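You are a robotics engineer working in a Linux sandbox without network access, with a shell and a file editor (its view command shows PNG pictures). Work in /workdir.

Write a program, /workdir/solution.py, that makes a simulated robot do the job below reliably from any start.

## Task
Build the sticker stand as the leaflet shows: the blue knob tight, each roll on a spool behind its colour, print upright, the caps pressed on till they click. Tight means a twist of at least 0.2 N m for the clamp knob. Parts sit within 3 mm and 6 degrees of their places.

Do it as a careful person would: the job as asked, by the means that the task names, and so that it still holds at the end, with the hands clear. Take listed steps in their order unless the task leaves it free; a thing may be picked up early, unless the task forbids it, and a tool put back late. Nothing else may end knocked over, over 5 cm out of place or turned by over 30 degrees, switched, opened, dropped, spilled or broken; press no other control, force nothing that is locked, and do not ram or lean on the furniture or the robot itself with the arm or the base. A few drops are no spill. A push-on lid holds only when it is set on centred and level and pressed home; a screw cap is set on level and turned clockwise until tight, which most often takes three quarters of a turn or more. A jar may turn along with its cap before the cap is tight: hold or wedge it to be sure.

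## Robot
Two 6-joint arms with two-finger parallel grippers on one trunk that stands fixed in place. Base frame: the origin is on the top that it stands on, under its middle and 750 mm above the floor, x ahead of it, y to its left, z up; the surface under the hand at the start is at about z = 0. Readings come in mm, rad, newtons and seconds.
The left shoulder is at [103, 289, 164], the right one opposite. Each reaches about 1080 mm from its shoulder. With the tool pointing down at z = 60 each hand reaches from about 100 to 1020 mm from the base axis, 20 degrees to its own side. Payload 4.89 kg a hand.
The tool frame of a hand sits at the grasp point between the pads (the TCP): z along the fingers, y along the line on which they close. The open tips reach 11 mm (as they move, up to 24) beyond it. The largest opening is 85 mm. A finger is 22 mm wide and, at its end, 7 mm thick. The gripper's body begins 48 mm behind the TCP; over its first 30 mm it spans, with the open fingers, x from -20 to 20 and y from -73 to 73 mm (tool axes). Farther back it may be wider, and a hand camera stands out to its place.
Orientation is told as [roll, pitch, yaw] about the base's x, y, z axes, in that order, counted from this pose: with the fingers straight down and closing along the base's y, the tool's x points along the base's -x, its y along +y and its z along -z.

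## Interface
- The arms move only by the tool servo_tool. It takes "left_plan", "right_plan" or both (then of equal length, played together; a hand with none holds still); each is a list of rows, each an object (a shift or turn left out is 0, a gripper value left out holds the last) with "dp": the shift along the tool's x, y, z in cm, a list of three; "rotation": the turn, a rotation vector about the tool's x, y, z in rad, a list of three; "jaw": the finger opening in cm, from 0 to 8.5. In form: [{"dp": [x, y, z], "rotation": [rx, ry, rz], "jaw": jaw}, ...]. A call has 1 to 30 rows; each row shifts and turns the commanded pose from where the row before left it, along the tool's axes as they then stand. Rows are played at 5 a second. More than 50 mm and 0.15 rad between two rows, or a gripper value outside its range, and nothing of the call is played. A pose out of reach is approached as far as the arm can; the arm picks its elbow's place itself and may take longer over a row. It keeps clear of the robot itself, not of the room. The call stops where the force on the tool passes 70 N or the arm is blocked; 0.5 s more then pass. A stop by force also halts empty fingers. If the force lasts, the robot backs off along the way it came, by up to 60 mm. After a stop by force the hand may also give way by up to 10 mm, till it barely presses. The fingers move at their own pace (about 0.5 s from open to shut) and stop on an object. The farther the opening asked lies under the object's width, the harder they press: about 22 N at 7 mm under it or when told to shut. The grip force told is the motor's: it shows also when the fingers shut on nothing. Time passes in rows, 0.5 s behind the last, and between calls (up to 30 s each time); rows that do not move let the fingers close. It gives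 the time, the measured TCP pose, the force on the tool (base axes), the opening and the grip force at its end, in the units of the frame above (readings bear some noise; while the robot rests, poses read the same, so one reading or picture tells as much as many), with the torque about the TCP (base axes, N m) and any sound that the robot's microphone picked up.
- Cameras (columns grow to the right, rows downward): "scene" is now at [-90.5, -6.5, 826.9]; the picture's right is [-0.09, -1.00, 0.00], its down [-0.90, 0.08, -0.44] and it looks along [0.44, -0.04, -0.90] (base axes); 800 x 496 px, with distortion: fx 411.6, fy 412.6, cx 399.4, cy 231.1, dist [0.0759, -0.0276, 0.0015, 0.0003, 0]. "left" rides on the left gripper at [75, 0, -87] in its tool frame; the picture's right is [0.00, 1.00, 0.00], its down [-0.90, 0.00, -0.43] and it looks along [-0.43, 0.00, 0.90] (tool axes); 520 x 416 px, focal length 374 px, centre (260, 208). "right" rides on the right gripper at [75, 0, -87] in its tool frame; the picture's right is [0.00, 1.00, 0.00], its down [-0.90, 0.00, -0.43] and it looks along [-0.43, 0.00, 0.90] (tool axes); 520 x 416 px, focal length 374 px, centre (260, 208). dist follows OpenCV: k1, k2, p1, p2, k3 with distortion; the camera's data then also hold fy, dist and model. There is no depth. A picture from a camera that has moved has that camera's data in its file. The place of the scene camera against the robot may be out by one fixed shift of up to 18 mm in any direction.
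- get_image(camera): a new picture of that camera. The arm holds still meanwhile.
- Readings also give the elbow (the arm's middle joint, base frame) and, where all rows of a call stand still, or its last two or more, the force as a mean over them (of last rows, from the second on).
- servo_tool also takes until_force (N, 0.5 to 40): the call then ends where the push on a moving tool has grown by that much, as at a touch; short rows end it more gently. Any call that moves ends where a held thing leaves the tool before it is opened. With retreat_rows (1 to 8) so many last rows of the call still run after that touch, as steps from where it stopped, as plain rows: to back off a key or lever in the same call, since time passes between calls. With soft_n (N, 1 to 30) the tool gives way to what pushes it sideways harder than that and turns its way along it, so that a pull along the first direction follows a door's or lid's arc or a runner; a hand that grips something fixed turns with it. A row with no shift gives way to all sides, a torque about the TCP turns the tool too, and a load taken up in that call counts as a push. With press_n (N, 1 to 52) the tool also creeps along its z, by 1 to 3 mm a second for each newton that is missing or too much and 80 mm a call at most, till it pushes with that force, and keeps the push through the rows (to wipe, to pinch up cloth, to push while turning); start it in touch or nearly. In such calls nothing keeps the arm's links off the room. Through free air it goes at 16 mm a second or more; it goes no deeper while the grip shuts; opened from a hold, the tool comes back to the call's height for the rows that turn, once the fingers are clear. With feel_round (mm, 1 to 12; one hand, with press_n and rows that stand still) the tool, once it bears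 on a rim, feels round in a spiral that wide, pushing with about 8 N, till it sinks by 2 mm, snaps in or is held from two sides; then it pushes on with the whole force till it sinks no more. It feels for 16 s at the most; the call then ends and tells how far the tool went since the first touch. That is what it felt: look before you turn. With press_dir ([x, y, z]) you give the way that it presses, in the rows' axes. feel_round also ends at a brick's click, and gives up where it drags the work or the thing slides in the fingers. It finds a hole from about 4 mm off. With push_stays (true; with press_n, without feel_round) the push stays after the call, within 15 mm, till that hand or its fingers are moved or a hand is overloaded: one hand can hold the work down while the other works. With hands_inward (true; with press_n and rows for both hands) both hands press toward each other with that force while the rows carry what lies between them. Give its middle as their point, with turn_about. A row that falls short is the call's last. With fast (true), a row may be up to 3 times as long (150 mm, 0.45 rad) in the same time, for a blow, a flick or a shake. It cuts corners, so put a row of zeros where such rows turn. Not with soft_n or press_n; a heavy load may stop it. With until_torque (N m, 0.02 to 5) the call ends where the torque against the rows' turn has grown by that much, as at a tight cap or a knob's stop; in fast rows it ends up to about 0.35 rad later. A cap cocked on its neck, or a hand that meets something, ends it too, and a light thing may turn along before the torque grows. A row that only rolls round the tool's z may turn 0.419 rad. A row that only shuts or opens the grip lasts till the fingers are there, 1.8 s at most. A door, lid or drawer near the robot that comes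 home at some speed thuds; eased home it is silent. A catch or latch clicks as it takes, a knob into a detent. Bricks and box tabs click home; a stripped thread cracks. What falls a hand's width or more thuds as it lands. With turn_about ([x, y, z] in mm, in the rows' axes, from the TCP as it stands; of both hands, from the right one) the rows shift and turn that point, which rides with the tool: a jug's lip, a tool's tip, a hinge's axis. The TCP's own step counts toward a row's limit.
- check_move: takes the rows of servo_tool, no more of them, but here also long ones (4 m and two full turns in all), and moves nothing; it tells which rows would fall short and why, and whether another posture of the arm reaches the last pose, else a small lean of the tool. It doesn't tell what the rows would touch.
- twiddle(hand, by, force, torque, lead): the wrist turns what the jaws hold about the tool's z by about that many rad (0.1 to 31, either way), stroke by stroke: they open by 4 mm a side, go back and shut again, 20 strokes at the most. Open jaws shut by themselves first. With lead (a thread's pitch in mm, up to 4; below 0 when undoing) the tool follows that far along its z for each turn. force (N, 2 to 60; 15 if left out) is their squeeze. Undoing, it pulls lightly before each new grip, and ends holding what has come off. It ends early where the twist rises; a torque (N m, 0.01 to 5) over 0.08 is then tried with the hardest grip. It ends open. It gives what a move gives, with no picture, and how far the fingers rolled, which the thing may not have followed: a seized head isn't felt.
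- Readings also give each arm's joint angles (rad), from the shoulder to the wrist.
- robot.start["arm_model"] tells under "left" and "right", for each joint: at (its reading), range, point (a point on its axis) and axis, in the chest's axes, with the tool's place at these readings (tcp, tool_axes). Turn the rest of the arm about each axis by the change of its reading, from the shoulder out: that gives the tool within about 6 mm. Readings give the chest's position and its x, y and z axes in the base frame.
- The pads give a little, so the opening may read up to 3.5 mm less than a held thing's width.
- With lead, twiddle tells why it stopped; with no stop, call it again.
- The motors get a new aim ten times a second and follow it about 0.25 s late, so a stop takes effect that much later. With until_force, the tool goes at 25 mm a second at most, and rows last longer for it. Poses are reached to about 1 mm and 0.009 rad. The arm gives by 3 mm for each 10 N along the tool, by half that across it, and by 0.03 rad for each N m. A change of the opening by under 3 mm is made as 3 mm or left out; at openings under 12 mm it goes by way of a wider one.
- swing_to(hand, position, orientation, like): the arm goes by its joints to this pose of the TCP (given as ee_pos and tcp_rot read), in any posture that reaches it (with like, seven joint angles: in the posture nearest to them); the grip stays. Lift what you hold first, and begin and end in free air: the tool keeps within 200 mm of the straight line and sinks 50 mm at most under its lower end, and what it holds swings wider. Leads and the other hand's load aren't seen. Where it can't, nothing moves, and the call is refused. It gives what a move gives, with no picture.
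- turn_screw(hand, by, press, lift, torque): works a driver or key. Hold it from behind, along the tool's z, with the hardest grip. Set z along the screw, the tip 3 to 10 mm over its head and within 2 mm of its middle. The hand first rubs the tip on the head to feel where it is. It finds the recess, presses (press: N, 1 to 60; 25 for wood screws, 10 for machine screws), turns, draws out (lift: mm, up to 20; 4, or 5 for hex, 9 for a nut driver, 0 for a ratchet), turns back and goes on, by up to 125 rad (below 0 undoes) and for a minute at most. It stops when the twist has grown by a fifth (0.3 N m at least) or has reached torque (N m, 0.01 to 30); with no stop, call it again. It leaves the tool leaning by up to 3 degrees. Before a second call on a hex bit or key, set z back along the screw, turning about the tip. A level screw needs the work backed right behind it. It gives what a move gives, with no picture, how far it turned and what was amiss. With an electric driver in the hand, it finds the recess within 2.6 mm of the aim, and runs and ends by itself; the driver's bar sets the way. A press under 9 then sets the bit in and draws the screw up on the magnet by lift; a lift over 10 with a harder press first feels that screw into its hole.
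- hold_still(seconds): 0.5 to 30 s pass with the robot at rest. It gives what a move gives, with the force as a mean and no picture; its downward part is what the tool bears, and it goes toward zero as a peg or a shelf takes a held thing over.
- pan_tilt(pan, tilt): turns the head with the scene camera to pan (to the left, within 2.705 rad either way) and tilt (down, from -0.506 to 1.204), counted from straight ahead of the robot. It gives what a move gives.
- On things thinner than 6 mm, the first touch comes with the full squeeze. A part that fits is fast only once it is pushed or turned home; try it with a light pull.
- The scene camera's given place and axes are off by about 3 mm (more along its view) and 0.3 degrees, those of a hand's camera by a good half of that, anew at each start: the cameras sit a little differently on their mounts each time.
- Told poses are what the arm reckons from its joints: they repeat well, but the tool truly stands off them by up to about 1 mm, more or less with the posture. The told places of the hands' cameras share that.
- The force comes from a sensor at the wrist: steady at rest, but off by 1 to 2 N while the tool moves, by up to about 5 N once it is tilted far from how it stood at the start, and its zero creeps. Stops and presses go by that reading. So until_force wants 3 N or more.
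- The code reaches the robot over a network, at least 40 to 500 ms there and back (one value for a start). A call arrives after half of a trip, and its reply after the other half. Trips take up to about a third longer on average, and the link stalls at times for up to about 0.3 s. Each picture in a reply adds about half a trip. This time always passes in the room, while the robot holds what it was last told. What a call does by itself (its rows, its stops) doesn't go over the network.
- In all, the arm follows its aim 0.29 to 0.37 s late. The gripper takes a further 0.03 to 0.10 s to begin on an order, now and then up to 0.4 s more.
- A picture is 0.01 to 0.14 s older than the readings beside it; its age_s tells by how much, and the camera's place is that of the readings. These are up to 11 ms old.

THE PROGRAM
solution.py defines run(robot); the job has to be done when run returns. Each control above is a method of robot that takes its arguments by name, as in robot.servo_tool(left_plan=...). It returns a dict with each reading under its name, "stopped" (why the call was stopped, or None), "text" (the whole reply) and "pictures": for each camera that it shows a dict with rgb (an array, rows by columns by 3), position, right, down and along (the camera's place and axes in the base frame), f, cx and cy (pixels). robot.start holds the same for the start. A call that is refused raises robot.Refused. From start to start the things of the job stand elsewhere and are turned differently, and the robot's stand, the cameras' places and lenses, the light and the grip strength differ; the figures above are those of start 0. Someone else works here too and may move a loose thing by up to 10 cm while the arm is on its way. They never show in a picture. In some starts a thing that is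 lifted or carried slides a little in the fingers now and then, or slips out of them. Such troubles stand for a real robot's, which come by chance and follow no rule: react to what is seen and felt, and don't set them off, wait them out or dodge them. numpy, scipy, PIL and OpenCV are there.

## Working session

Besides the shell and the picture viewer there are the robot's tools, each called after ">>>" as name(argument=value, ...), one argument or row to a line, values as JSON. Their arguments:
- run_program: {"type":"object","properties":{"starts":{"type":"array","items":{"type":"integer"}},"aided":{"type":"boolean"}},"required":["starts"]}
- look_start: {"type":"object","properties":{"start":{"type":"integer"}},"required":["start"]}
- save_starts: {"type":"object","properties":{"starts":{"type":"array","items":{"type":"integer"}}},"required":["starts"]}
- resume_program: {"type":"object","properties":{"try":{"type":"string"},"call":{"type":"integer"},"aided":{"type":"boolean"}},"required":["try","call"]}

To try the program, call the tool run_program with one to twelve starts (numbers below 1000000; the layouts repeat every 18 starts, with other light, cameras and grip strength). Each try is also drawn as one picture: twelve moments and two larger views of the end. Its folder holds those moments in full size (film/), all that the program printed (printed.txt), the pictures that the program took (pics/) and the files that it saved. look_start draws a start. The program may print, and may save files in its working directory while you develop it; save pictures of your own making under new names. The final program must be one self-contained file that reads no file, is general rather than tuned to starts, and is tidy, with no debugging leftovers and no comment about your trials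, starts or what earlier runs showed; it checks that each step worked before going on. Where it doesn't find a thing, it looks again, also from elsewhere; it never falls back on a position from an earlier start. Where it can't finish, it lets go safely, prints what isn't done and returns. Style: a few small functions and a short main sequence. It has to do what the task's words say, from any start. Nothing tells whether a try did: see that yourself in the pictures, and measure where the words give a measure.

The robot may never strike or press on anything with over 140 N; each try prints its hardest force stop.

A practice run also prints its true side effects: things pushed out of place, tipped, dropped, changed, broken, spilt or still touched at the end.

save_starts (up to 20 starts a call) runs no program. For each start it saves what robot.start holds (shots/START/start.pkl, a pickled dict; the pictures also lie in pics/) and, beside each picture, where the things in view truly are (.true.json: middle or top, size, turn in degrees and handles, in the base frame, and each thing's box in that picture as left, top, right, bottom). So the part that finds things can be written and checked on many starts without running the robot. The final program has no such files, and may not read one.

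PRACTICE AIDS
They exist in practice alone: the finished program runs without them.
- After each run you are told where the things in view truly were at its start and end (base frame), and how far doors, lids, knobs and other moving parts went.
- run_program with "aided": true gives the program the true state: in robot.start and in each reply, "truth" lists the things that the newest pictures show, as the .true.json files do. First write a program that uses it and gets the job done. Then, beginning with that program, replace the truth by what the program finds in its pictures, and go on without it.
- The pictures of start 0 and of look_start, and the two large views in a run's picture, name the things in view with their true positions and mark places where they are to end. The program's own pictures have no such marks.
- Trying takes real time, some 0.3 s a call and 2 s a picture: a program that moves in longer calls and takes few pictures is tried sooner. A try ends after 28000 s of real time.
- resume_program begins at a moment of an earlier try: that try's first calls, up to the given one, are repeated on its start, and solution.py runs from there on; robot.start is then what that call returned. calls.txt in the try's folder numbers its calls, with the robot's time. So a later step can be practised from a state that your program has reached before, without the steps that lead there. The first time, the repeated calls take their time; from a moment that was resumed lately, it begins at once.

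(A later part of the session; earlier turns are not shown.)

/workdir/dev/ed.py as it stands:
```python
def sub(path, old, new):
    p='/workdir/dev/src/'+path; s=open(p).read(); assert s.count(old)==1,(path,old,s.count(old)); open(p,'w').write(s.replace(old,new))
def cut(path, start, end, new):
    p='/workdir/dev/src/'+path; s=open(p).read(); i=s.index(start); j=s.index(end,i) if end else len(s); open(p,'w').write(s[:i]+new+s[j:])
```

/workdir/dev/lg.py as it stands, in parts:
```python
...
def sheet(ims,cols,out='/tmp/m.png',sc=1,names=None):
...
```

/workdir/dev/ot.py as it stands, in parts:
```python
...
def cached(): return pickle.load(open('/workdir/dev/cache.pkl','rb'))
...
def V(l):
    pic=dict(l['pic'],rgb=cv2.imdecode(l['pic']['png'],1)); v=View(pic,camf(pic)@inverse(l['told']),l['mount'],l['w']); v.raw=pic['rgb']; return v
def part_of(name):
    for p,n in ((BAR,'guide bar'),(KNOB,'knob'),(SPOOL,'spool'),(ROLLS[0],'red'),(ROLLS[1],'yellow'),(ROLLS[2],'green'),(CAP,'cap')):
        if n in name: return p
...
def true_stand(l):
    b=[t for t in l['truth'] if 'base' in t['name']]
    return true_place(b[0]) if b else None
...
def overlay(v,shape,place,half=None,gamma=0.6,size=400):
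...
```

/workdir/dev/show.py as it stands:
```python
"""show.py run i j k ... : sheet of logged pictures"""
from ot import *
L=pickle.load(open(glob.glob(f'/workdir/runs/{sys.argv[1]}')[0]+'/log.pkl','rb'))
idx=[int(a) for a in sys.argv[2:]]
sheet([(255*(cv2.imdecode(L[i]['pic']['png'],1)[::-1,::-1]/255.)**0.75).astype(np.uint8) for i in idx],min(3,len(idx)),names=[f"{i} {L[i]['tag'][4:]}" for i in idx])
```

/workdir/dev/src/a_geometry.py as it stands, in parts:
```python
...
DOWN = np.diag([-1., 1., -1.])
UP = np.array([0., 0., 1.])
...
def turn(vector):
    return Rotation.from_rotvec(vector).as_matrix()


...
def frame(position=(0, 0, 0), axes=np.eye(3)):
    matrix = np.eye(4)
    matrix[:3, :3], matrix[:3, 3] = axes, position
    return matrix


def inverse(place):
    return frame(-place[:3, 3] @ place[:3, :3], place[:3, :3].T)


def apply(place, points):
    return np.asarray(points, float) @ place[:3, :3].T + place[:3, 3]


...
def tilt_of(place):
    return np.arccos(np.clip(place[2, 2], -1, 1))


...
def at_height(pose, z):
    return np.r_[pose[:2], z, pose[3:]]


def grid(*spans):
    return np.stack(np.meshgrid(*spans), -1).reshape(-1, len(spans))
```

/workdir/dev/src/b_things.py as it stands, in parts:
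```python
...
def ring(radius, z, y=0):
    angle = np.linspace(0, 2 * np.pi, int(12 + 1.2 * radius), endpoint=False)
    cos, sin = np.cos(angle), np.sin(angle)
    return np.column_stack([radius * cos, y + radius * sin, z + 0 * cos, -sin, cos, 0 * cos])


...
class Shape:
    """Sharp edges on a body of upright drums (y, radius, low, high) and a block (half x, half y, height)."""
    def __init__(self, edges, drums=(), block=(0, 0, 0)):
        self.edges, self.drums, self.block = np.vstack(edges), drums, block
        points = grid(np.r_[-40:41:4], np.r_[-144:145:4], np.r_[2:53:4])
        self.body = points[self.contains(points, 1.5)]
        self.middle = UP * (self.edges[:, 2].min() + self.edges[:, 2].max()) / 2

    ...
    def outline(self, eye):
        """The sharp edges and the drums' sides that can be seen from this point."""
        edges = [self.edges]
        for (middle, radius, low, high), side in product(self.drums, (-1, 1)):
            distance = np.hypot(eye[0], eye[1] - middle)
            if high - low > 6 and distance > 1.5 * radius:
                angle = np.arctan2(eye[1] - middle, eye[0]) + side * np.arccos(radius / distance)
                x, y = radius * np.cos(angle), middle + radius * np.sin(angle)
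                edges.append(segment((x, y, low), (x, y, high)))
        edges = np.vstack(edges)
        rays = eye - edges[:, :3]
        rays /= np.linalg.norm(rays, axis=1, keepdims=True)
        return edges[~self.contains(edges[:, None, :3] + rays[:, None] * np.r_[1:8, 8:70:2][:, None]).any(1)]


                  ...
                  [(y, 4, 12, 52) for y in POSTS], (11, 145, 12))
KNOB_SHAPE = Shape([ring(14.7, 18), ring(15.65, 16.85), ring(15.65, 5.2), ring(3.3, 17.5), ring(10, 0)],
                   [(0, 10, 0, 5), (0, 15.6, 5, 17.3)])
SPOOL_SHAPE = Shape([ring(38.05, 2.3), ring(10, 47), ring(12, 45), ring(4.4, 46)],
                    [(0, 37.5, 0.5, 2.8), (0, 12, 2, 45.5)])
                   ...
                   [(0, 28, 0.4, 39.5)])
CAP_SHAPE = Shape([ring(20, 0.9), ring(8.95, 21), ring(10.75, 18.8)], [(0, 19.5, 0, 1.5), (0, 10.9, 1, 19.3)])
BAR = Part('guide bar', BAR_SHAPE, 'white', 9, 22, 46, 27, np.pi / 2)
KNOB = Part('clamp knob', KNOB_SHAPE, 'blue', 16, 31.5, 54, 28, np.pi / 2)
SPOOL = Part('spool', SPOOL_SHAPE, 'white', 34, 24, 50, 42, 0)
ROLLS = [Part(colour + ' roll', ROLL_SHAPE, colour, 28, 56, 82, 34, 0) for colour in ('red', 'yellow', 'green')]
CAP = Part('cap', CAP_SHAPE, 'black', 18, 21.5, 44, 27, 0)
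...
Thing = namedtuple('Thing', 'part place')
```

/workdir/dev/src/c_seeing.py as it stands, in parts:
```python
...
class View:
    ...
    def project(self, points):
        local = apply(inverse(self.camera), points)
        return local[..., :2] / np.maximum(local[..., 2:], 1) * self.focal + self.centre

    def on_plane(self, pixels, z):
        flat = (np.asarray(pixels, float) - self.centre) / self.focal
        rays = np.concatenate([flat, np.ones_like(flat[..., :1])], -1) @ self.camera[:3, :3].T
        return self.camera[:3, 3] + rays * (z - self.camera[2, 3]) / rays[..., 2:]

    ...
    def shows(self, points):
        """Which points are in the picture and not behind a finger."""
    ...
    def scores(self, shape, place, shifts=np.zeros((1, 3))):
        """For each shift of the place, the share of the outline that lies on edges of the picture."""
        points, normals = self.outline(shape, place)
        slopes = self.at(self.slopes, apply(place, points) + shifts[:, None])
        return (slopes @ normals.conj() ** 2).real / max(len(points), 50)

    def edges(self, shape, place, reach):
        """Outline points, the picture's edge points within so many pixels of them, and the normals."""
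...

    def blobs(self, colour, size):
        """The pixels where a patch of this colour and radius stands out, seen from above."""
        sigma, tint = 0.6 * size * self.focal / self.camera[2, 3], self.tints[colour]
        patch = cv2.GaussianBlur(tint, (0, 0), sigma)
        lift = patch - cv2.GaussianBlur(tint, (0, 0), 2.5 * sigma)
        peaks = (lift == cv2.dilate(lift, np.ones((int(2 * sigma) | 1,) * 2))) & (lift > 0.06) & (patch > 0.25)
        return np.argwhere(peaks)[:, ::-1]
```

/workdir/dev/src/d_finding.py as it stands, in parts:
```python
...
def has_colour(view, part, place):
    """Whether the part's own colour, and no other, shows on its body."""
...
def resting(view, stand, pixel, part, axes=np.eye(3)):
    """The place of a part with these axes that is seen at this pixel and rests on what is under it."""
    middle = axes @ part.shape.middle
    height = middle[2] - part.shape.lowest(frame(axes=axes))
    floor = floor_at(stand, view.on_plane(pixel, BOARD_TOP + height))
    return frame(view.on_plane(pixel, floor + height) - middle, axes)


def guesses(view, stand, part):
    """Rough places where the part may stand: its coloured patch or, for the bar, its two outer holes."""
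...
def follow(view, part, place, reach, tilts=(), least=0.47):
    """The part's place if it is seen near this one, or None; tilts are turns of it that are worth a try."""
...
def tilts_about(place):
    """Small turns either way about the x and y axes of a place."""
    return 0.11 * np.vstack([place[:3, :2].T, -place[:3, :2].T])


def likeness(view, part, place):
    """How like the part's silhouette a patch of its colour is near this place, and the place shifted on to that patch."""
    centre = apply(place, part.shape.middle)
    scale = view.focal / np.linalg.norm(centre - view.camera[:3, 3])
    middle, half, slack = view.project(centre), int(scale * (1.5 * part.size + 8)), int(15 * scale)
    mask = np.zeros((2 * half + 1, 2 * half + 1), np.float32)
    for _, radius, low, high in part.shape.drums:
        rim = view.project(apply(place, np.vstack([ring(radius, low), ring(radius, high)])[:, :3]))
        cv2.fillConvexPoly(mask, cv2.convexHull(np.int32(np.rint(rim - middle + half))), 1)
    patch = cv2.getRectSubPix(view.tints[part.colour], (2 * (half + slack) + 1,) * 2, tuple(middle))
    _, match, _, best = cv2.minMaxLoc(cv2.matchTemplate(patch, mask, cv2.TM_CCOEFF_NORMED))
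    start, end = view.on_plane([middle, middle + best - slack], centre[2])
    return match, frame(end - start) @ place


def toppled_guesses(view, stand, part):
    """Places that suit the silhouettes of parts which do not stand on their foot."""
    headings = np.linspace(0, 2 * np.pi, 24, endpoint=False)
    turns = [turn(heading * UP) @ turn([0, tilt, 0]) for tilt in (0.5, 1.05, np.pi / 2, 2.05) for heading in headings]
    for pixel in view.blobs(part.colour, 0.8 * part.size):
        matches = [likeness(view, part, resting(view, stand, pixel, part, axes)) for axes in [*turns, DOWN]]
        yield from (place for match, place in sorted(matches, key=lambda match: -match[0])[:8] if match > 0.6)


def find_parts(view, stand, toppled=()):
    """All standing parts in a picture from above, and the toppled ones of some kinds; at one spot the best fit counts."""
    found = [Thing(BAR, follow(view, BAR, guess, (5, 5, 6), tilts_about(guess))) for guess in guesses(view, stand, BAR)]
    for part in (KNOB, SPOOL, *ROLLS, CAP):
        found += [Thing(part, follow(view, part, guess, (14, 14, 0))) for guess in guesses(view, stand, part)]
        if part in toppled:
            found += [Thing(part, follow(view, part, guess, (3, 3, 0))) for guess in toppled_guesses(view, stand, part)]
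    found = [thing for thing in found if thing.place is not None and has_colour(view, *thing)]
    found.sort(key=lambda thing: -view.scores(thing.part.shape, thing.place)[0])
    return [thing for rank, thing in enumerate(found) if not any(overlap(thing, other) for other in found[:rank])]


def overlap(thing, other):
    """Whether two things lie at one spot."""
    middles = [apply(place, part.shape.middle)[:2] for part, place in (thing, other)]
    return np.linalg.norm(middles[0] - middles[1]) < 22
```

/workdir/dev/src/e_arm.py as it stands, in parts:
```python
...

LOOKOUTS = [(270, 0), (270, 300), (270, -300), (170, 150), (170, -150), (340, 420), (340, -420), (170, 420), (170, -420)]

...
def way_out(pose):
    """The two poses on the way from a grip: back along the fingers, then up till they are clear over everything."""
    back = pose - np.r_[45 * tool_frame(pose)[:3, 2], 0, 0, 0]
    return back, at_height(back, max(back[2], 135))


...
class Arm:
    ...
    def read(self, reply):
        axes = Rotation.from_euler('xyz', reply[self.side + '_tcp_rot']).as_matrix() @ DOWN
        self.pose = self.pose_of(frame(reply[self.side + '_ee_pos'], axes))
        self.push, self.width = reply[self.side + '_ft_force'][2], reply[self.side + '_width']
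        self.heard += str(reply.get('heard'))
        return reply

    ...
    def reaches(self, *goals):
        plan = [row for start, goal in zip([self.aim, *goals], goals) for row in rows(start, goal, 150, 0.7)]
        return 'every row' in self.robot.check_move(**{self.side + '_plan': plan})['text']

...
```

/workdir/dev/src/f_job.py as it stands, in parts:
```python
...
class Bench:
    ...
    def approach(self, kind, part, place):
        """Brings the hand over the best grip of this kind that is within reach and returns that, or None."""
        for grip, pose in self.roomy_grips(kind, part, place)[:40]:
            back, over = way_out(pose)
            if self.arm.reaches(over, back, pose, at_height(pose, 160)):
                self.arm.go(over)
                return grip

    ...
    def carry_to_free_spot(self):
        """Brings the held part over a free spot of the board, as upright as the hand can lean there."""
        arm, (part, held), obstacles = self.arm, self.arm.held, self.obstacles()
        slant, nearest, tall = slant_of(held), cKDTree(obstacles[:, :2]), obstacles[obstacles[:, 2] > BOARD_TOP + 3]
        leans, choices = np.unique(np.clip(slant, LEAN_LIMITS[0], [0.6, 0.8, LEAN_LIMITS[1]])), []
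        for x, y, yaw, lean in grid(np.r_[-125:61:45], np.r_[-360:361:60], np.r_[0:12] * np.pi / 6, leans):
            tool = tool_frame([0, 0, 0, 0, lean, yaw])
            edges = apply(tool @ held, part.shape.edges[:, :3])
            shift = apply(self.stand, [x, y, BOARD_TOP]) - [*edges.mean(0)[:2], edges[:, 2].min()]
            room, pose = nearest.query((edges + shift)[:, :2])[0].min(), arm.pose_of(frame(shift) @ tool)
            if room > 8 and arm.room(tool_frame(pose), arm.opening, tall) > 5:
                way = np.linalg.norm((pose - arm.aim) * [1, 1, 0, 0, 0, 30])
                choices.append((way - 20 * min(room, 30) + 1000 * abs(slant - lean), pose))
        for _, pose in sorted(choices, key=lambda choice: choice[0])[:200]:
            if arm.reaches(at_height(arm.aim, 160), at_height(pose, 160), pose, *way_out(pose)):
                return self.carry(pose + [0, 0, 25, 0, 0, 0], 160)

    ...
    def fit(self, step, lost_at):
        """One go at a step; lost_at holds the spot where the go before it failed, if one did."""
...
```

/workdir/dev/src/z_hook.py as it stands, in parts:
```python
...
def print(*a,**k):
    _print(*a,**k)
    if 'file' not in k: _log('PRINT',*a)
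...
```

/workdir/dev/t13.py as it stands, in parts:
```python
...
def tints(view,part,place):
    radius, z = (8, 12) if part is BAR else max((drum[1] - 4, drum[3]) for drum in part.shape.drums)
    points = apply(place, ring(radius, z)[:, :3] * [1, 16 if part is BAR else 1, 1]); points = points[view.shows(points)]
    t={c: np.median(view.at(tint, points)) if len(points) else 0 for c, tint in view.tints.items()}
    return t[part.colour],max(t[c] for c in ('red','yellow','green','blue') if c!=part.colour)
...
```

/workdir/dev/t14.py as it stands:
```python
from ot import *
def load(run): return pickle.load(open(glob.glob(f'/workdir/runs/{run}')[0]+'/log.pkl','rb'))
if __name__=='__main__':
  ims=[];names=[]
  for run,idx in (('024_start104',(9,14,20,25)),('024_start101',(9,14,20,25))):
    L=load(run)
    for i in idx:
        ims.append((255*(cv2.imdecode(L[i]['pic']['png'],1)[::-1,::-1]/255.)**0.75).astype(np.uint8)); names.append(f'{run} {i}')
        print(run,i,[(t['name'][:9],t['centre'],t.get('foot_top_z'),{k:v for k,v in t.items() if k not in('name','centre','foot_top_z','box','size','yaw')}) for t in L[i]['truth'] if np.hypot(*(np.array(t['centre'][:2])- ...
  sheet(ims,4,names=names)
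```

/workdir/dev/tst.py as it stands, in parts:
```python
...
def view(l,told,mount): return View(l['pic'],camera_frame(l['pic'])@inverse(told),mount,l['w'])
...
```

View /tmp/m.png

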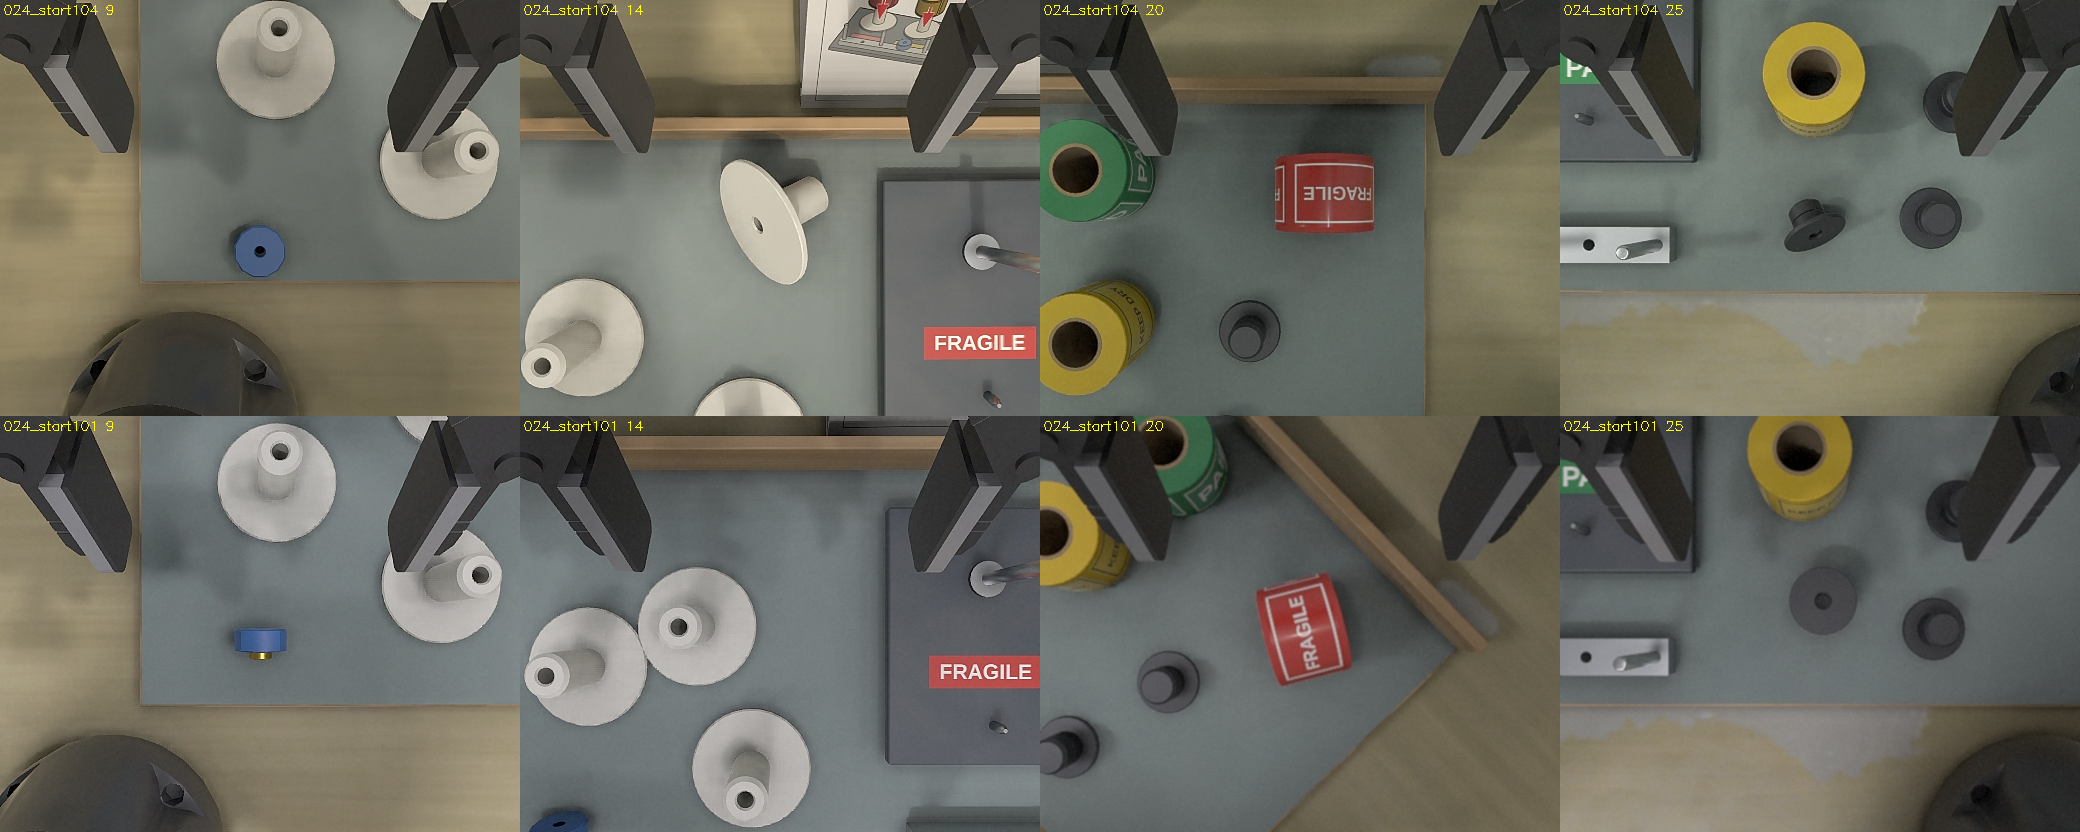

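```bash
cd /workdir/dev; cat > t15.py <<'EOF'
from t14 import *
ims=[]
def place(c,tilt,head,mid):
    axes=turn(np.radians(head)*UP)@turn([0,np.radians(tilt),0]); return frame(np.array(c)-axes@[0,0,mid],axes)
for run,i,part,c,t,h,mid in (('024_start101',9,KNOB,(197,321,24),90,0,9),('024_start101',8,KNOB,(197,321,24),90,0,9),('024_start104',14,SPOOL,(383,229,29),120,-63,23.5),('024_start104',25,CAP,(203,-222,21),116,26,10.5),('024_start101',25,CAP,(222,-280,19),180,0,10.5),('024_start104',19,ROLLS[0],(367,-361,36),90,180,20)):
    v=V(load(run)[i]); p=place(c,t,h,mid); s,q=v.fit(part.shape,p,(4,4,0),0.03,0.03); print(part.name,s,(q-p)[:3,3],np.degrees(tilt_of(q)))
    ims.append(overlay(v,part.shape,q,size=480))
sheet(ims,3)
EOF
python3 t15.py
```

```text
clamp knob 0.649438876489268 [ 0.36 -0.05 -0.4 ] 91.14821631578171
clamp knob 0.5698603888285382 [ 0.11 -0.12 -0.84] 91.9211266449103
spool 0.9148267297919137 [-0.46 -0.41  1.63] 120.84178624960701
cap 0.8331274490128554 [ 0.7   0.42 -0.67] 118.78381748120209
cap 0.5330371817347721 [0.22 0.62 0.23] 179.67152789391437
red roll 0.850097976936718 [ 3.09 -3.15 -0.45] 94.21119666517727
```

View /tmp/m.png

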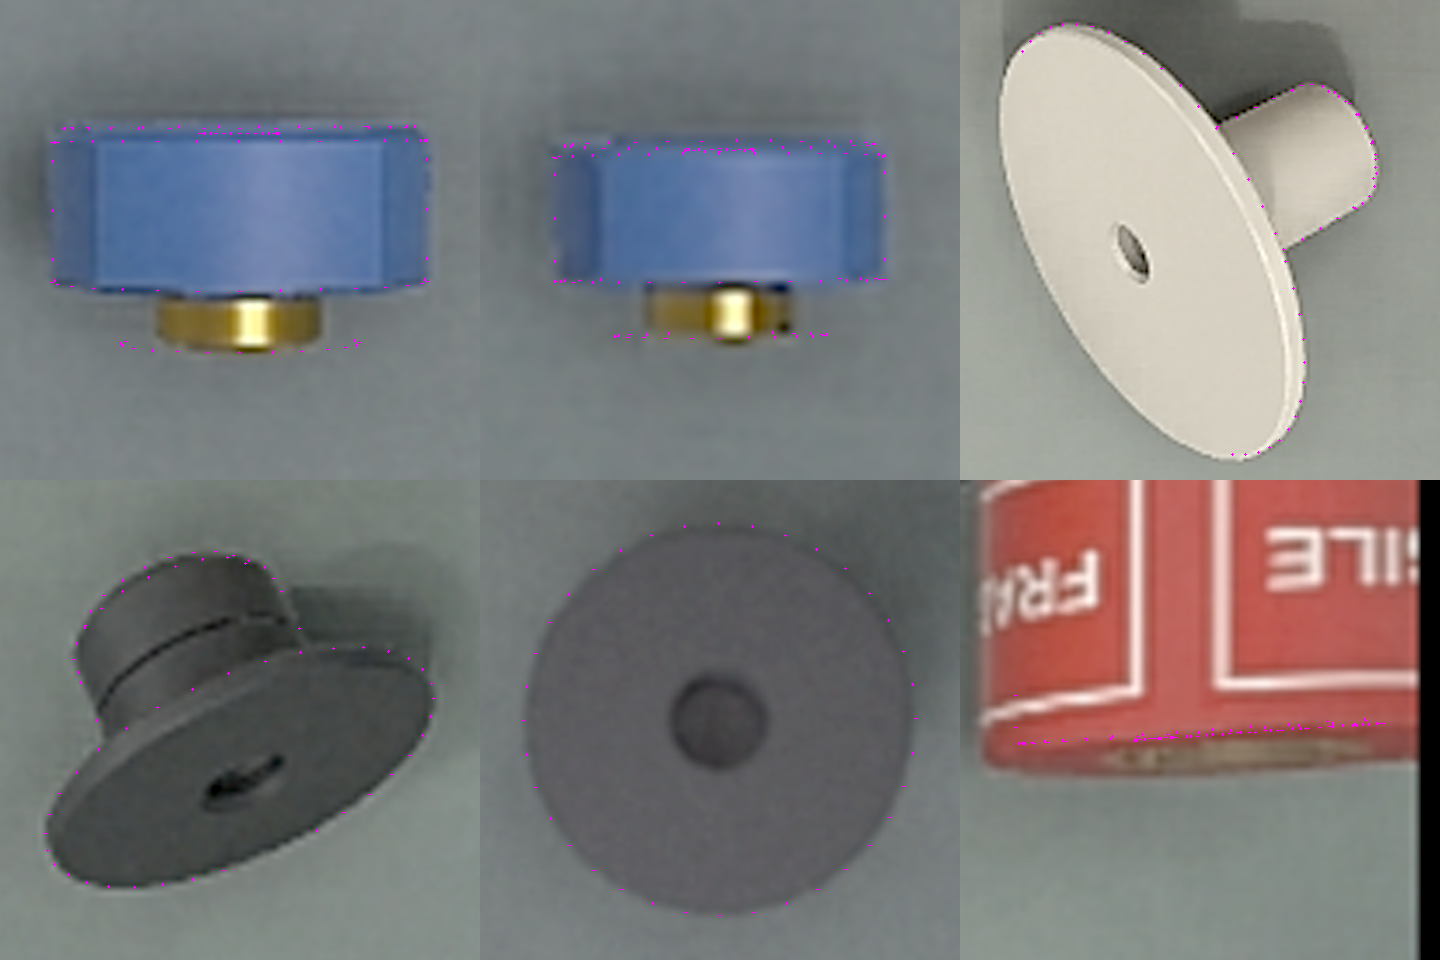

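```bash
cd /workdir/dev; python3 - <<'EOF'
from ed import *
sub('b_things.py','''ring(3.3, 17.5), ring(10, 0)],
                   [(0, 10, 0, 5), (0, 15.6, 5, 17.3)])''','''ring(3.3, 17.5), ring(6.8, 0), ring(3, 0)],
                   [(0, 6.8, 0, 5), (0, 15.6, 5, 17.3)])''')
sub('b_things.py','ring(12, 45), ring(4.4, 46)],','ring(12, 45), ring(4.4, 46), ring(4.4, 0.3)],')
sub('b_things.py','''CAP_SHAPE = Shape([ring(20, 0.9), ring(8.95, 21), ring(10.75, 18.8)], [(0, 19.5, 0, 1.5), (0, 10.9, 1, 19.3)])''',
'''CAP_SHAPE = Shape([ring(20, 0.9), ring(8.95, 21), ring(10.75, 18.8), ring(4.7, 0)],
                  [(0, 19.5, 0, 1.5), (0, 10.9, 1, 19.3)])''')
sub('b_things.py','if high - low > 6 and distance','if high - low > 4 and distance')
sub('e_arm.py','''LOOKOUTS = [''','''HOME = np.array([300, 0, 280, 0, 0.445, 0])
LOOKOUTS = [''')
sub('f_job.py','if self.arm.reaches(over, back, pose, at_height(pose, 160)):','if self.arm.reaches(over, back, pose, at_height(pose, 160), HOME):')
sub('f_job.py','pose, *way_out(pose)):','pose, *way_out(pose), HOME):')
sub('d_finding.py','follow(view, part, guess, (3, 3, 0))) for guess in toppled','follow(view, part, guess, (3, 3, 0), least=0.6)) for guess in toppled')
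EOF
cat > t16.py <<'EOF'
"""detection with toppled search against truth: t16.py runs..."""
from t14 import *
from multiprocessing import Pool
KINDS=(KNOB,SPOOL,*ROLLS,CAP)
def job(a):
    run,l,S=a; v=V(l); out=[]
    tr=[t for t in l['truth'] if part_of(t['name'])]
    found=[t for t in find_parts(v,S,KINDS) if (lambda x,y,_:x<110 or abs(y)>230)(*apply(inverse(S),t.place[:3,3]))]
    hit=set()
    for part,p in found:
        c=apply(p,part.shape.middle); d=[np.hypot(*(np.array(t['centre'][:2])-c[:2])) if part_of(t['name']) is part else 999 for t in tr]
        sc=v.scores(part.shape,p)[0]; tl=np.degrees(tilt_of(p)); full=v.shows(apply(p,part.shape.body)).mean()
        near=[t for t in tr if np.hypot(*(np.array(t['centre'][:2])-c[:2]))<25 and t['foot_top_z'][0]>15]
        if near: continue
        j=int(np.argmin(d)) if d else 0
        tt=tr[j].get('tilt',0) if d else 0
        if part in ROLLS: tl,tt=min(tl,180-tl),min(tt,180-tt)
        ok=d and d[j]<7 and abs(tl-tt)<15
        if ok: hit.add(j)
        if not ok or tt>15: out.append(f"{'ok ' if ok else 'BAD'} {run[4:]} {l['i']} h{l['pose'][2]:.0f} {part.name} {c.round()} tilt {tl:.0f} score {sc:.2f} shown {full:.2f} | true {tr[j]['centre'] if d and d[j]<40 else None} {tt}")
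    for j,t in enumerate(tr):
        part=part_of(t['name'])
        if j not in hit and t['foot_top_z'][0]<15 and part is not BAR and v.shows(np.array(t['centre'])+grid([-30,30],[-30,30],[0])).all(): out.append(f"MISS {run[4:]} {l['i']} h{l['pose'][2]:.0f} {t['name']} {t['centre']} {t.get('tilt')}")
    return out
J=[]
for run in sys.argv[1:]:
    if run=='cache':
        C=[l for l in cached() if l['tag'].split()[0] in('survey','top','refind')]
        stands={l['run']:true_stand(l) for l in C if l['tag']=='survey' and true_stand(l) is not None}
        J+=[(l['run'],l,stands[l['run']]) for l in C[::3]]; continue
    L=load(run); S=[true_stand(l) for l in L if l['truth'] and true_stand(l) is not None][0]
    J+=[(run,l,S) for l in L if 'survey' in l['tag']]
t0=time.time()
with Pool(2) as P:
    for o in P.imap(job,J):
        for line in o: print(line)
print(len(J),'pictures',time.time()-t0)
EOF
OMP_NUM_THREADS=1 timeout 560 python3 t16.py 024_start104 024_start101
```

```text
BAD start104 4 h280 yellow roll [ 285. -221.   30.] tilt 17 score 0.98 shown 1.00 | true [285.0, -225.0, 28.0] 0
MISS start104 4 h280 yellow sticker roll [285.0, -225.0, 28.0] 0
ok  start104 13 h280 spool [383. 229.  29.] tilt 121 score 0.92 shown 1.00 | true [383.0, 229.0, 29.0] 120
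BAD start104 13 h280 clamp knob [178. 370.  19.] tilt 32 score 0.62 shown 0.40 | true [178.0, 370.0, 17.0] 0
ok  start104 14 h140 spool [383. 228.  27.] tilt 118 score 0.84 shown 1.00 | true [383.0, 229.0, 29.0] 120
BAD start104 19 h281 yellow roll [288.  -1.  49.] tilt 90 score 0.68 shown 1.00 | true None 0
ok  start104 20 h140 red roll [ 367. -361.   40.] tilt 90 score 0.80 shown 1.00 | true [367.0, -361.0, 36.0] 90
ok  start104 24 h280 cap [ 203. -222.   19.] tilt 119 score 0.75 shown 1.00 | true [203.0, -222.0, 21.0] 116
ok  start104 25 h140 cap [ 203. -222.   20.] tilt 119 score 0.72 shown 1.00 | true [203.0, -222.0, 21.0] 116
BAD start101 2 h280 yellow roll [ 300. -253.   39.] tilt 29 score 0.64 shown 0.26 | true [302.0, -267.0, 28.0] 0
MISS start101 8 h281 clamp knob [197.0, 321.0, 24.0] 90
ok  start101 9 h140 clamp knob [197. 321.  24.] tilt 92 score 0.63 shown 1.00 | true [197.0, 321.0, 24.0] 90
ok  start101 10 h281 clamp knob [197. 321.  22.] tilt 89 score 0.69 shown 1.00 | true [197.0, 321.0, 24.0] 90
ok  start101 13 h280 clamp knob [197. 322.  22.] tilt 89 score 0.62 shown 1.00 | true [197.0, 321.0, 24.0] 90
ok  start101 19 h280 red roll [ 365. -401.   36.] tilt 89 score 0.69 shown 0.37 | true [365.0, -400.0, 36.0] 90
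ok  start101 20 h140 red roll [ 366. -400.   40.] tilt 89 score 0.80 shown 1.00 | true [365.0, -400.0, 36.0] 90
ok  start101 21 h280 red roll [ 363. -399.   36.] tilt 89 score 0.76 shown 0.88 | true [365.0, -400.0, 36.0] 90
ok  start101 24 h280 red roll [ 363. -399.   40.] tilt 88 score 0.77 shown 0.89 | true [365.0, -400.0, 36.0] 90
ok  start101 24 h280 cap [ 222. -280.   21.] tilt 178 score 0.76 shown 1.00 | true [222.0, -280.0, 19.0] 180
ok  start101 25 h140 cap [ 223. -280.   19.] tilt 177 score 0.78 shown 1.00 | true [222.0, -280.0, 19.0] 180
30 pictures 149.71439599990845
```

```bash
cd /workdir/dev; python3 - <<'EOF'
from ed import *
sub('d_finding.py','follow(view, part, guess, (3, 3, 0), least=0.6)) for guess in toppled','follow(view, part, guess, (3, 3, 0), least=0.5)) for guess in toppled')
s=open('t16.py').read()
s=s.replace("shown {full:.2f} |","like {likeness(v,part,p)[0] if part is not BAR else 0:.2f} shown {full:.2f} |")
open('t16.py','w').write(s)
EOF
OMP_NUM_THREADS=1 timeout 570 python3 t16.py 024_start104 024_start101 023_start104 023_start101
```

```text
BAD start104 4 h280 yellow roll [ 285. -221.   30.] tilt 17 score 0.98 like 0.87 shown 1.00 | true [285.0, -225.0, 28.0] 0
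MISS start104 4 h280 yellow sticker roll [285.0, -225.0, 28.0] 0
ok  start104 13 h280 spool [383. 229.  29.] tilt 121 score 0.92 like 0.83 shown 1.00 | true [383.0, 229.0, 29.0] 120
BAD start104 13 h280 clamp knob [178. 370.  19.] tilt 32 score 0.62 like 0.75 shown 0.40 | true [178.0, 370.0, 17.0] 0
ok  start104 14 h140 spool [383. 228.  27.] tilt 118 score 0.84 like 0.80 shown 1.00 | true [383.0, 229.0, 29.0] 120
BAD start104 19 h281 yellow roll [288.  -1.  49.] tilt 90 score 0.68 like 0.60 shown 1.00 | true None 0
ok  start104 20 h140 red roll [ 367. -361.   40.] tilt 90 score 0.80 like 0.92 shown 1.00 | true [367.0, -361.0, 36.0] 90
ok  start104 24 h280 cap [ 203. -222.   19.] tilt 119 score 0.75 like 0.91 shown 1.00 | true [203.0, -222.0, 21.0] 116
ok  start104 25 h140 cap [ 203. -222.   20.] tilt 119 score 0.72 like 0.89 shown 1.00 | true [203.0, -222.0, 21.0] 116
BAD start101 2 h280 yellow roll [ 300. -253.   39.] tilt 29 score 0.64 like 0.82 shown 0.26 | true [302.0, -267.0, 28.0] 0
ok  start101 8 h281 clamp knob [197. 321.  22.] tilt 92 score 0.59 like 0.88 shown 1.00 | true [197.0, 321.0, 24.0] 90
ok  start101 9 h140 clamp knob [197. 321.  24.] tilt 92 score 0.63 like 0.90 shown 1.00 | true [197.0, 321.0, 24.0] 90
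ok  start101 10 h281 clamp knob [197. 321.  22.] tilt 89 score 0.69 like 0.95 shown 1.00 | true [197.0, 321.0, 24.0] 90
ok  start101 13 h280 clamp knob [197. 322.  22.] tilt 89 score 0.62 like 0.93 shown 1.00 | true [197.0, 321.0, 24.0] 90
ok  start101 19 h280 red roll [ 365. -401.   36.] tilt 89 score 0.69 like 0.71 shown 0.37 | true [365.0, -400.0, 36.0] 90
ok  start101 20 h140 red roll [ 366. -400.   40.] tilt 89 score 0.80 like 0.91 shown 1.00 | true [365.0, -400.0, 36.0] 90
ok  start101 21 h280 red roll [ 363. -399.   36.] tilt 89 score 0.76 like 0.80 shown 0.88 | true [365.0, -400.0, 36.0] 90
ok  start101 24 h280 red roll [ 363. -399.   40.] tilt 88 score 0.77 like 0.86 shown 0.89 | true [365.0, -400.0, 36.0] 90
ok  start101 24 h280 cap [ 222. -280.   21.] tilt 178 score 0.76 like 0.82 shown 1.00 | true [222.0, -280.0, 19.0] 180
ok  start101 25 h140 cap [ 223. -280.   19.] tilt 177 score 0.78 like 0.79 shown 1.00 | true [222.0, -280.0, 19.0] 180
BAD start104 4 h278 yellow roll [ 284. -221.   32.] tilt 17 score 0.97 like 0.87 shown 1.00 | true [285.0, -225.0, 28.0] 0
MISS start104 4 h278 yellow sticker roll [285.0, -225.0, 28.0] 0
MISS start104 13 h280 roll spool [386.0, 332.0, 29.0] 120
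MISS start104 14 h140 roll spool [386.0, 332.0, 29.0] 120
ok  start104 19 h281 red roll [380. 260.  39.] tilt 89 score 0.86 like 0.91 shown 1.00 | true [380.0, 261.0, 35.0] 90
ok  start104 19 h281 spool [386. 332.  33.] tilt 122 score 0.71 like 0.74 shown 1.00 | true [386.0, 332.0, 29.0] 120
ok  start104 20 h140 red roll [380. 260.  38.] tilt 89 score 0.87 like 0.92 shown 1.00 | true [380.0, 261.0, 35.0] 90
BAD start101 2 h280 yellow roll [ 300. -254.   40.] tilt 27 score 0.73 like 0.83 shown 0.26 | true [302.0, -267.0, 28.0] 0
60 pictures 287.54638051986694
```

```bash
cd /workdir/dev; python3 show.py 023_start104 13 14 19; cat > t17.py <<'EOF'
from t14 import *
L=load('023_start104'); S=[true_stand(l) for l in L if l['truth'] and true_stand(l) is not None][0]
for i in (13,14):
    v=V(L[i]); print(i,[ (px.tolist(),v.on_plane(px,25).round().tolist()) for px in v.blobs('white',0.8*34)])
    for g in toppled_guesses(v,S,SPOOL):
        c=apply(g,SPOOL.shape.middle)
        if np.hypot(c[0]-386,c[1]-332)<40:
            p=follow(v,SPOOL,g,(3,3,0),least=0); print(c.round(),np.degrees(tilt_of(g)).round(),round(likeness(v,SPOOL,g)[0],2),'->',apply(p,SPOOL.shape.middle).round(),np.degrees(tilt_of(p)).round(),v.scores(SPOOL.shape,p)[0].round(2),has_colour(v,SPOOL,p))
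EOF
python3 t17.py
```

```text
13 [([216, 133], [291.0, 355.0, 25.0]), ([94, 157], [222.0, 254.0, 25.0]), ([281, 204], [386.0, 349.0, 25.0]), ([217, 265], [383.0, 262.0, 25.0]), ([182, 295], [378.0, 217.0, 25.0]), ([252, 415], [510.0, 180.0, 25.0])]
14 [([104, 0], [247.0, 237.0, 25.0]), ([172, 0], [247.0, 278.0, 25.0]), ([296, 71], [290.0, 354.0, 25.0])]
```

View /tmp/m.png

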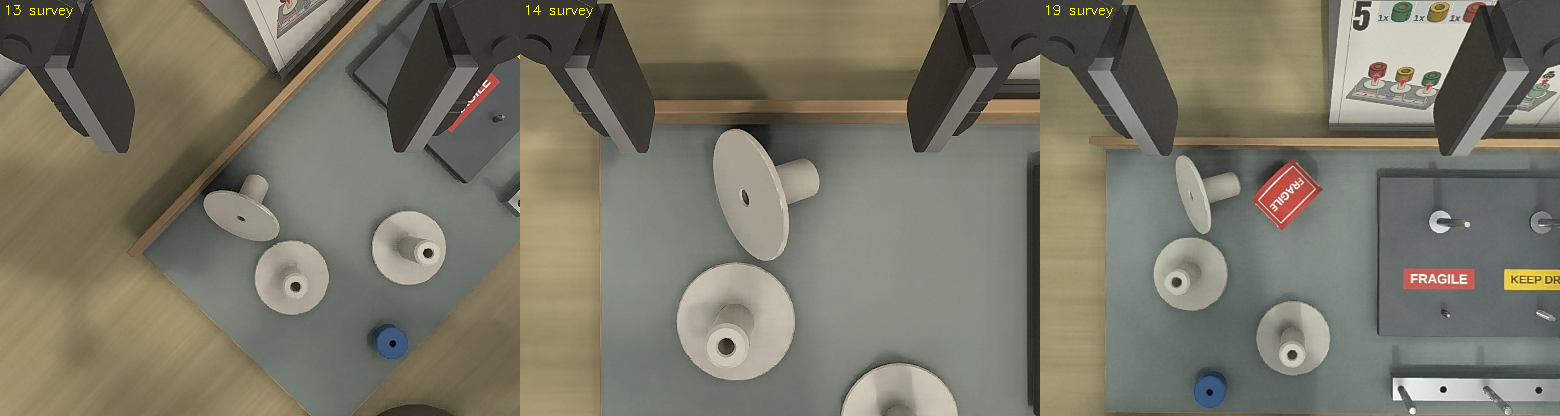

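```bash
cd /workdir/dev; python3 -c "import cv2;print(cv2.__version__)"; python3 - <<'EOF'
from ed import *
sub('d_finding.py','''    _, match, _, best = cv2.minMaxLoc(cv2.matchTemplate(patch, mask, cv2.TM_CCOEFF_NORMED))
''','''    around = cv2.dilate(mask, cv2.getStructuringElement(cv2.MORPH_ELLIPSE, (slack, slack)))
    matches = cv2.matchTemplate(patch, mask, cv2.TM_CCOEFF_NORMED, mask=around)
    _, match, _, best = cv2.minMaxLoc(np.nan_to_num(matches, posinf=0))
''')
sub('c_seeing.py','def blobs(self, colour, size):','def blobs(self, colour, size, least=0.25):')
sub('c_seeing.py','(lift > 0.06) & (patch > 0.25)','(lift > least / 4) & (patch > least)')
cut('d_finding.py','def toppled_guesses','def overlap','''def toppled_guesses(view, stand, part):
    """Places that suit the silhouettes of parts which are in full view and do not stand on their foot."""
    headings = np.linspace(0, 2 * np.pi, 24, endpoint=False)
    turns = [turn(heading * UP) @ turn([0, tilt, 0]) for tilt in (0.5, 1.05, np.pi / 2, 2.05) for heading in headings]
    for pixel in view.blobs(part.colour, 0.6 * part.size, least=0.1):
        if view.shows(apply(resting(view, stand, pixel, part), part.shape.body)).mean() > 0.9:
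            matches = [likeness(view, part, resting(view, stand, pixel, part, axes)) for axes in [*turns, DOWN]]
            yield from (place for match, place in sorted(matches, key=lambda match: -match[0])[:8] if match > 0.66)


def find_parts(view, stand, toppled=()):
    """All standing parts in a picture from above, and the toppled ones of some kinds; at one spot the best fit counts."""
    found = [Thing(BAR, follow(view, BAR, guess, (5, 5, 6), tilts_about(guess))) for guess in guesses(view, stand, BAR)]
    for part in (KNOB, SPOOL, *ROLLS, CAP):
        found += [Thing(part, follow(view, part, guess, (14, 14, 0))) for guess in guesses(view, stand, part)]
        if part in toppled:
            found += [Thing(part, follow(view, part, guess, (3, 3, 0))) for guess in toppled_guesses(view, stand, part)]
    found = [thing for thing in found if thing.place is not None and has_colour(view, *thing)]
    found.sort(key=lambda thing: 0.08 * (tilt_of(thing.place) > 0.03) - view.scores(thing.part.shape, thing.place)[0])
    return [thing for rank, thing in enumerate(found) if not any(overlap(thing, other) for other in found[:rank])]


''')
EOF
python3 t17.py; OMP_NUM_THREADS=1 timeout 570 python3 t16.py 024_start104 024_start101 023_start104
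```

```text
4.12.0
13 [([216, 133], [291.0, 355.0, 25.0]), ([94, 157], [222.0, 254.0, 25.0]), ([281, 204], [386.0, 349.0, 25.0]), ([217, 265], [383.0, 262.0, 25.0]), ([182, 295], [378.0, 217.0, 25.0]), ([252, 415], [510.0, 180.0, 25.0])]
14 [([104, 0], [247.0, 237.0, 25.0]), ([172, 0], [247.0, 278.0, 25.0]), ([296, 71], [290.0, 354.0, 25.0])]
Still running in the background as job /tmp/bash_jobs.1000/11a0707cc481 (pid 5102).
```

```bash
kill -- -$(cat /tmp/bash_jobs.1000/11a0707cc481/pid) 2>/dev/null; cat /tmp/bash_jobs.1000/11a0707cc481/stdout | tail -n +3 | head -30; cd /workdir/dev; cat > t17.py <<'EOF'
from t14 import *
L=load('023_start104'); S=[true_stand(l) for l in L if l['truth'] and true_stand(l) is not None][0]; ims=[]
for i in (13,14):
    v=V(L[i]); print(i,[ (v.on_plane(px,25).round().tolist()) for px in v.blobs('white',0.6*34,0.1)])
    ims.append(np.uint8(np.dstack([v.tints['white']*500]*3).clip(0,255))[::-1,::-1].copy())
    axes=turn(np.radians(-75)*UP)@turn([0,np.radians(120),0]); p=frame(np.array([386,332,29])-axes@SPOOL.shape.middle,axes)
    t0=time.time(); m,q=likeness(v,SPOOL,p); print(m,(q-p)[:3,3],time.time()-t0)
sheet(ims,2)
EOF
python3 t17.py
```

```text
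14 [([104, 0], [247.0, 237.0, 25.0]), ([172, 0], [247.0, 278.0, 25.0]), ([296, 71], [290.0, 354.0, 25.0])]
13 [[238.0, 485.0, 25.0], [415.0, 657.0, 25.0], [230.0, 425.0, 25.0], [441.0, 569.0, 25.0], [352.0, 479.0, 25.0], [415.0, 498.0, 25.0], [349.0, 427.0, 25.0], [287.0, 351.0, 25.0], [220.0, 269.0, 25.0], [188.0, 188.0, 25.0], [237.0, 234.0, 25.0], [396.0, 354.0, 25.0], [225.0, 182.0, 25.0], [226.0, 117.0, 25.0], [390.0, 269.0, 25.0], [385.0, 206.0, 25.0], [317.0, 111.0, 25.0], [654.0, 409.0, 25.0], [469.0, 140.0, 25.0], [512.0, 182.0, 25.0]]
0.7587071061134338 [-1.38  0.02  0.  ] 0.004982709884643555
14 [[247.0, 236.0, 25.0], [247.0, 283.0, 25.0], [285.0, 352.0, 25.0], [322.0, 215.0, 25.0], [343.0, 426.0, 25.0], [381.0, 269.0, 25.0], [382.0, 216.0, 25.0], [398.0, 353.0, 25.0]]
0.7693831324577332 [-1.2  -1.19  0.  ] 0.009192466735839844
```

View /tmp/m.png

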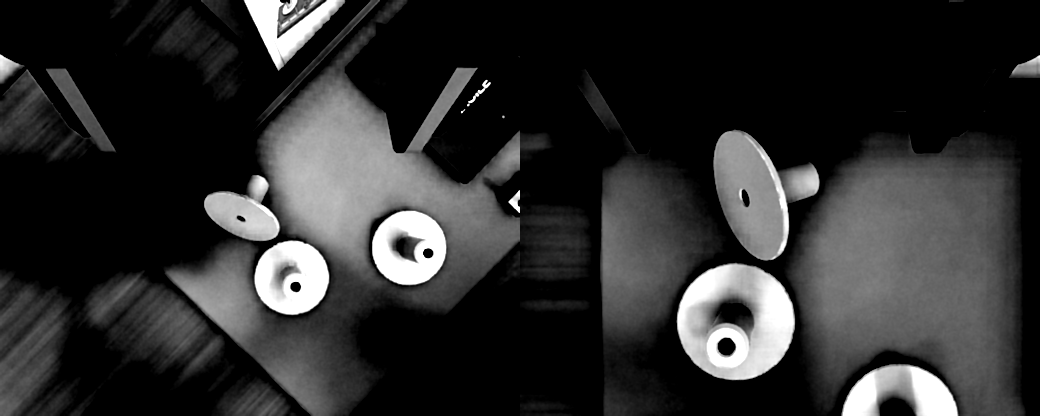

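```bash
cd /workdir/dev; python3 - <<'EOF'
from ed import *
cut('d_finding.py','def likeness','def toppled_guesses','''def likeness(view, part, place):
    """How like the part's silhouette a patch of its colour is near this place, and the place shifted on to that patch."""
    centre = apply(place, part.shape.middle)
    middle, zoom = view.project(centre), 14 / part.size * np.linalg.norm(centre - view.camera[:3, 3]) / view.focal
    patch = cv2.warpAffine(view.tints[part.colour], np.c_[zoom * np.eye(2), 34 - zoom * middle], (69, 69))
    mask = np.zeros((49, 49), np.float32)
    for _, radius, low, high in part.shape.drums:
        rim = view.project(apply(place, np.vstack([ring(radius, low), ring(radius, high)])[:, :3]))
        cv2.fillConvexPoly(mask, cv2.convexHull(np.int32(np.rint((rim - middle) * zoom + 24))), 1)
    matches = cv2.matchTemplate(patch, mask, cv2.TM_CCOEFF_NORMED, mask=cv2.dilate(mask, np.ones((9, 9))))
    _, match, _, best = cv2.minMaxLoc(np.nan_to_num(matches, posinf=0))
    start, end = view.on_plane([middle, middle + np.subtract(best, 10) / zoom], centre[2])
    return match, frame(end - start) @ place


''')
sub('b_things.py','self.middle = UP * (self.edges[:, 2].min() + self.edges[:, 2].max()) / 2','self.middle = UP * self.body[:, 2].mean() if len(self.body) else None')
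s=open('t16.py').read()
s=s.replace("c=apply(p,part.shape.middle);","c=apply(p,UP*(part.shape.edges[:,2].min()+part.shape.edges[:,2].max())/2);")
open('t16.py','w').write(s)
EOF
export OMP_NUM_THREADS=1 OPENBLAS_NUM_THREADS=1; sed -i 's/^from multiprocessing import Pool/from multiprocessing import Pool\ncv2.setNumThreads(0)/' t16.py; timeout 560 python3 -u t16.py 024_start104 024_start101 023_start104
```

```text
ok  start104 13 h280 spool [383. 229.  29.] tilt 121 score 0.92 like 0.80 shown 1.00 | true [383.0, 229.0, 29.0] 120
ok  start104 14 h140 spool [383. 228.  27.] tilt 118 score 0.84 like 0.83 shown 1.00 | true [383.0, 229.0, 29.0] 120
ok  start104 20 h140 red roll [ 367. -361.   41.] tilt 89 score 0.81 like 0.83 shown 1.00 | true [367.0, -361.0, 36.0] 90
ok  start104 24 h280 red roll [ 365. -359.   40.] tilt 90 score 0.83 like 0.70 shown 0.76 | true [367.0, -361.0, 36.0] 90
ok  start104 24 h280 cap [ 203. -222.   19.] tilt 119 score 0.75 like 0.88 shown 1.00 | true [203.0, -222.0, 21.0] 116
ok  start104 25 h140 cap [ 203. -222.   20.] tilt 119 score 0.75 like 0.86 shown 1.00 | true [203.0, -222.0, 21.0] 116
ok  start101 8 h281 clamp knob [197. 321.  22.] tilt 92 score 0.59 like 0.81 shown 1.00 | true [197.0, 321.0, 24.0] 90
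ok  start101 9 h140 clamp knob [197. 321.  22.] tilt 93 score 0.62 like 0.82 shown 1.00 | true [197.0, 321.0, 24.0] 90
ok  start101 10 h281 clamp knob [197. 321.  22.] tilt 89 score 0.69 like 0.91 shown 1.00 | true [197.0, 321.0, 24.0] 90
ok  start101 13 h280 clamp knob [197. 322.  22.] tilt 89 score 0.62 like 0.87 shown 1.00 | true [197.0, 321.0, 24.0] 90
ok  start101 20 h140 red roll [ 366. -400.   39.] tilt 90 score 0.80 like 0.84 shown 1.00 | true [365.0, -400.0, 36.0] 90
ok  start101 21 h280 red roll [ 363. -399.   37.] tilt 89 score 0.76 like 0.78 shown 0.88 | true [365.0, -400.0, 36.0] 90
ok  start101 24 h280 red roll [ 363. -399.   39.] tilt 89 score 0.77 like 0.81 shown 0.89 | true [365.0, -400.0, 36.0] 90
ok  start101 24 h280 cap [ 222. -280.   21.] tilt 178 score 0.76 like 0.75 shown 1.00 | true [222.0, -280.0, 19.0] 180
ok  start101 25 h140 cap [ 223. -280.   19.] tilt 177 score 0.78 like 0.73 shown 1.00 | true [222.0, -280.0, 19.0] 180
ok  start104 13 h280 spool [386. 333.  30.] tilt 120 score 0.92 like 0.70 shown 1.00 | true [386.0, 332.0, 29.0] 120
ok  start104 14 h140 spool [388. 332.  29.] tilt 117 score 0.55 like 0.76 shown 1.00 | true [386.0, 332.0, 29.0] 120
ok  start104 19 h281 red roll [380. 260.  39.] tilt 89 score 0.86 like 0.89 shown 1.00 | true [380.0, 261.0, 35.0] 90
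ok  start104 19 h281 spool [386. 332.  27.] tilt 121 score 0.86 like 0.77 shown 1.00 | true [386.0, 332.0, 29.0] 120
ok  start104 20 h140 red roll [380. 260.  38.] tilt 89 score 0.87 like 0.89 shown 1.00 | true [380.0, 261.0, 35.0] 90
45 pictures 445.0961010456085
```

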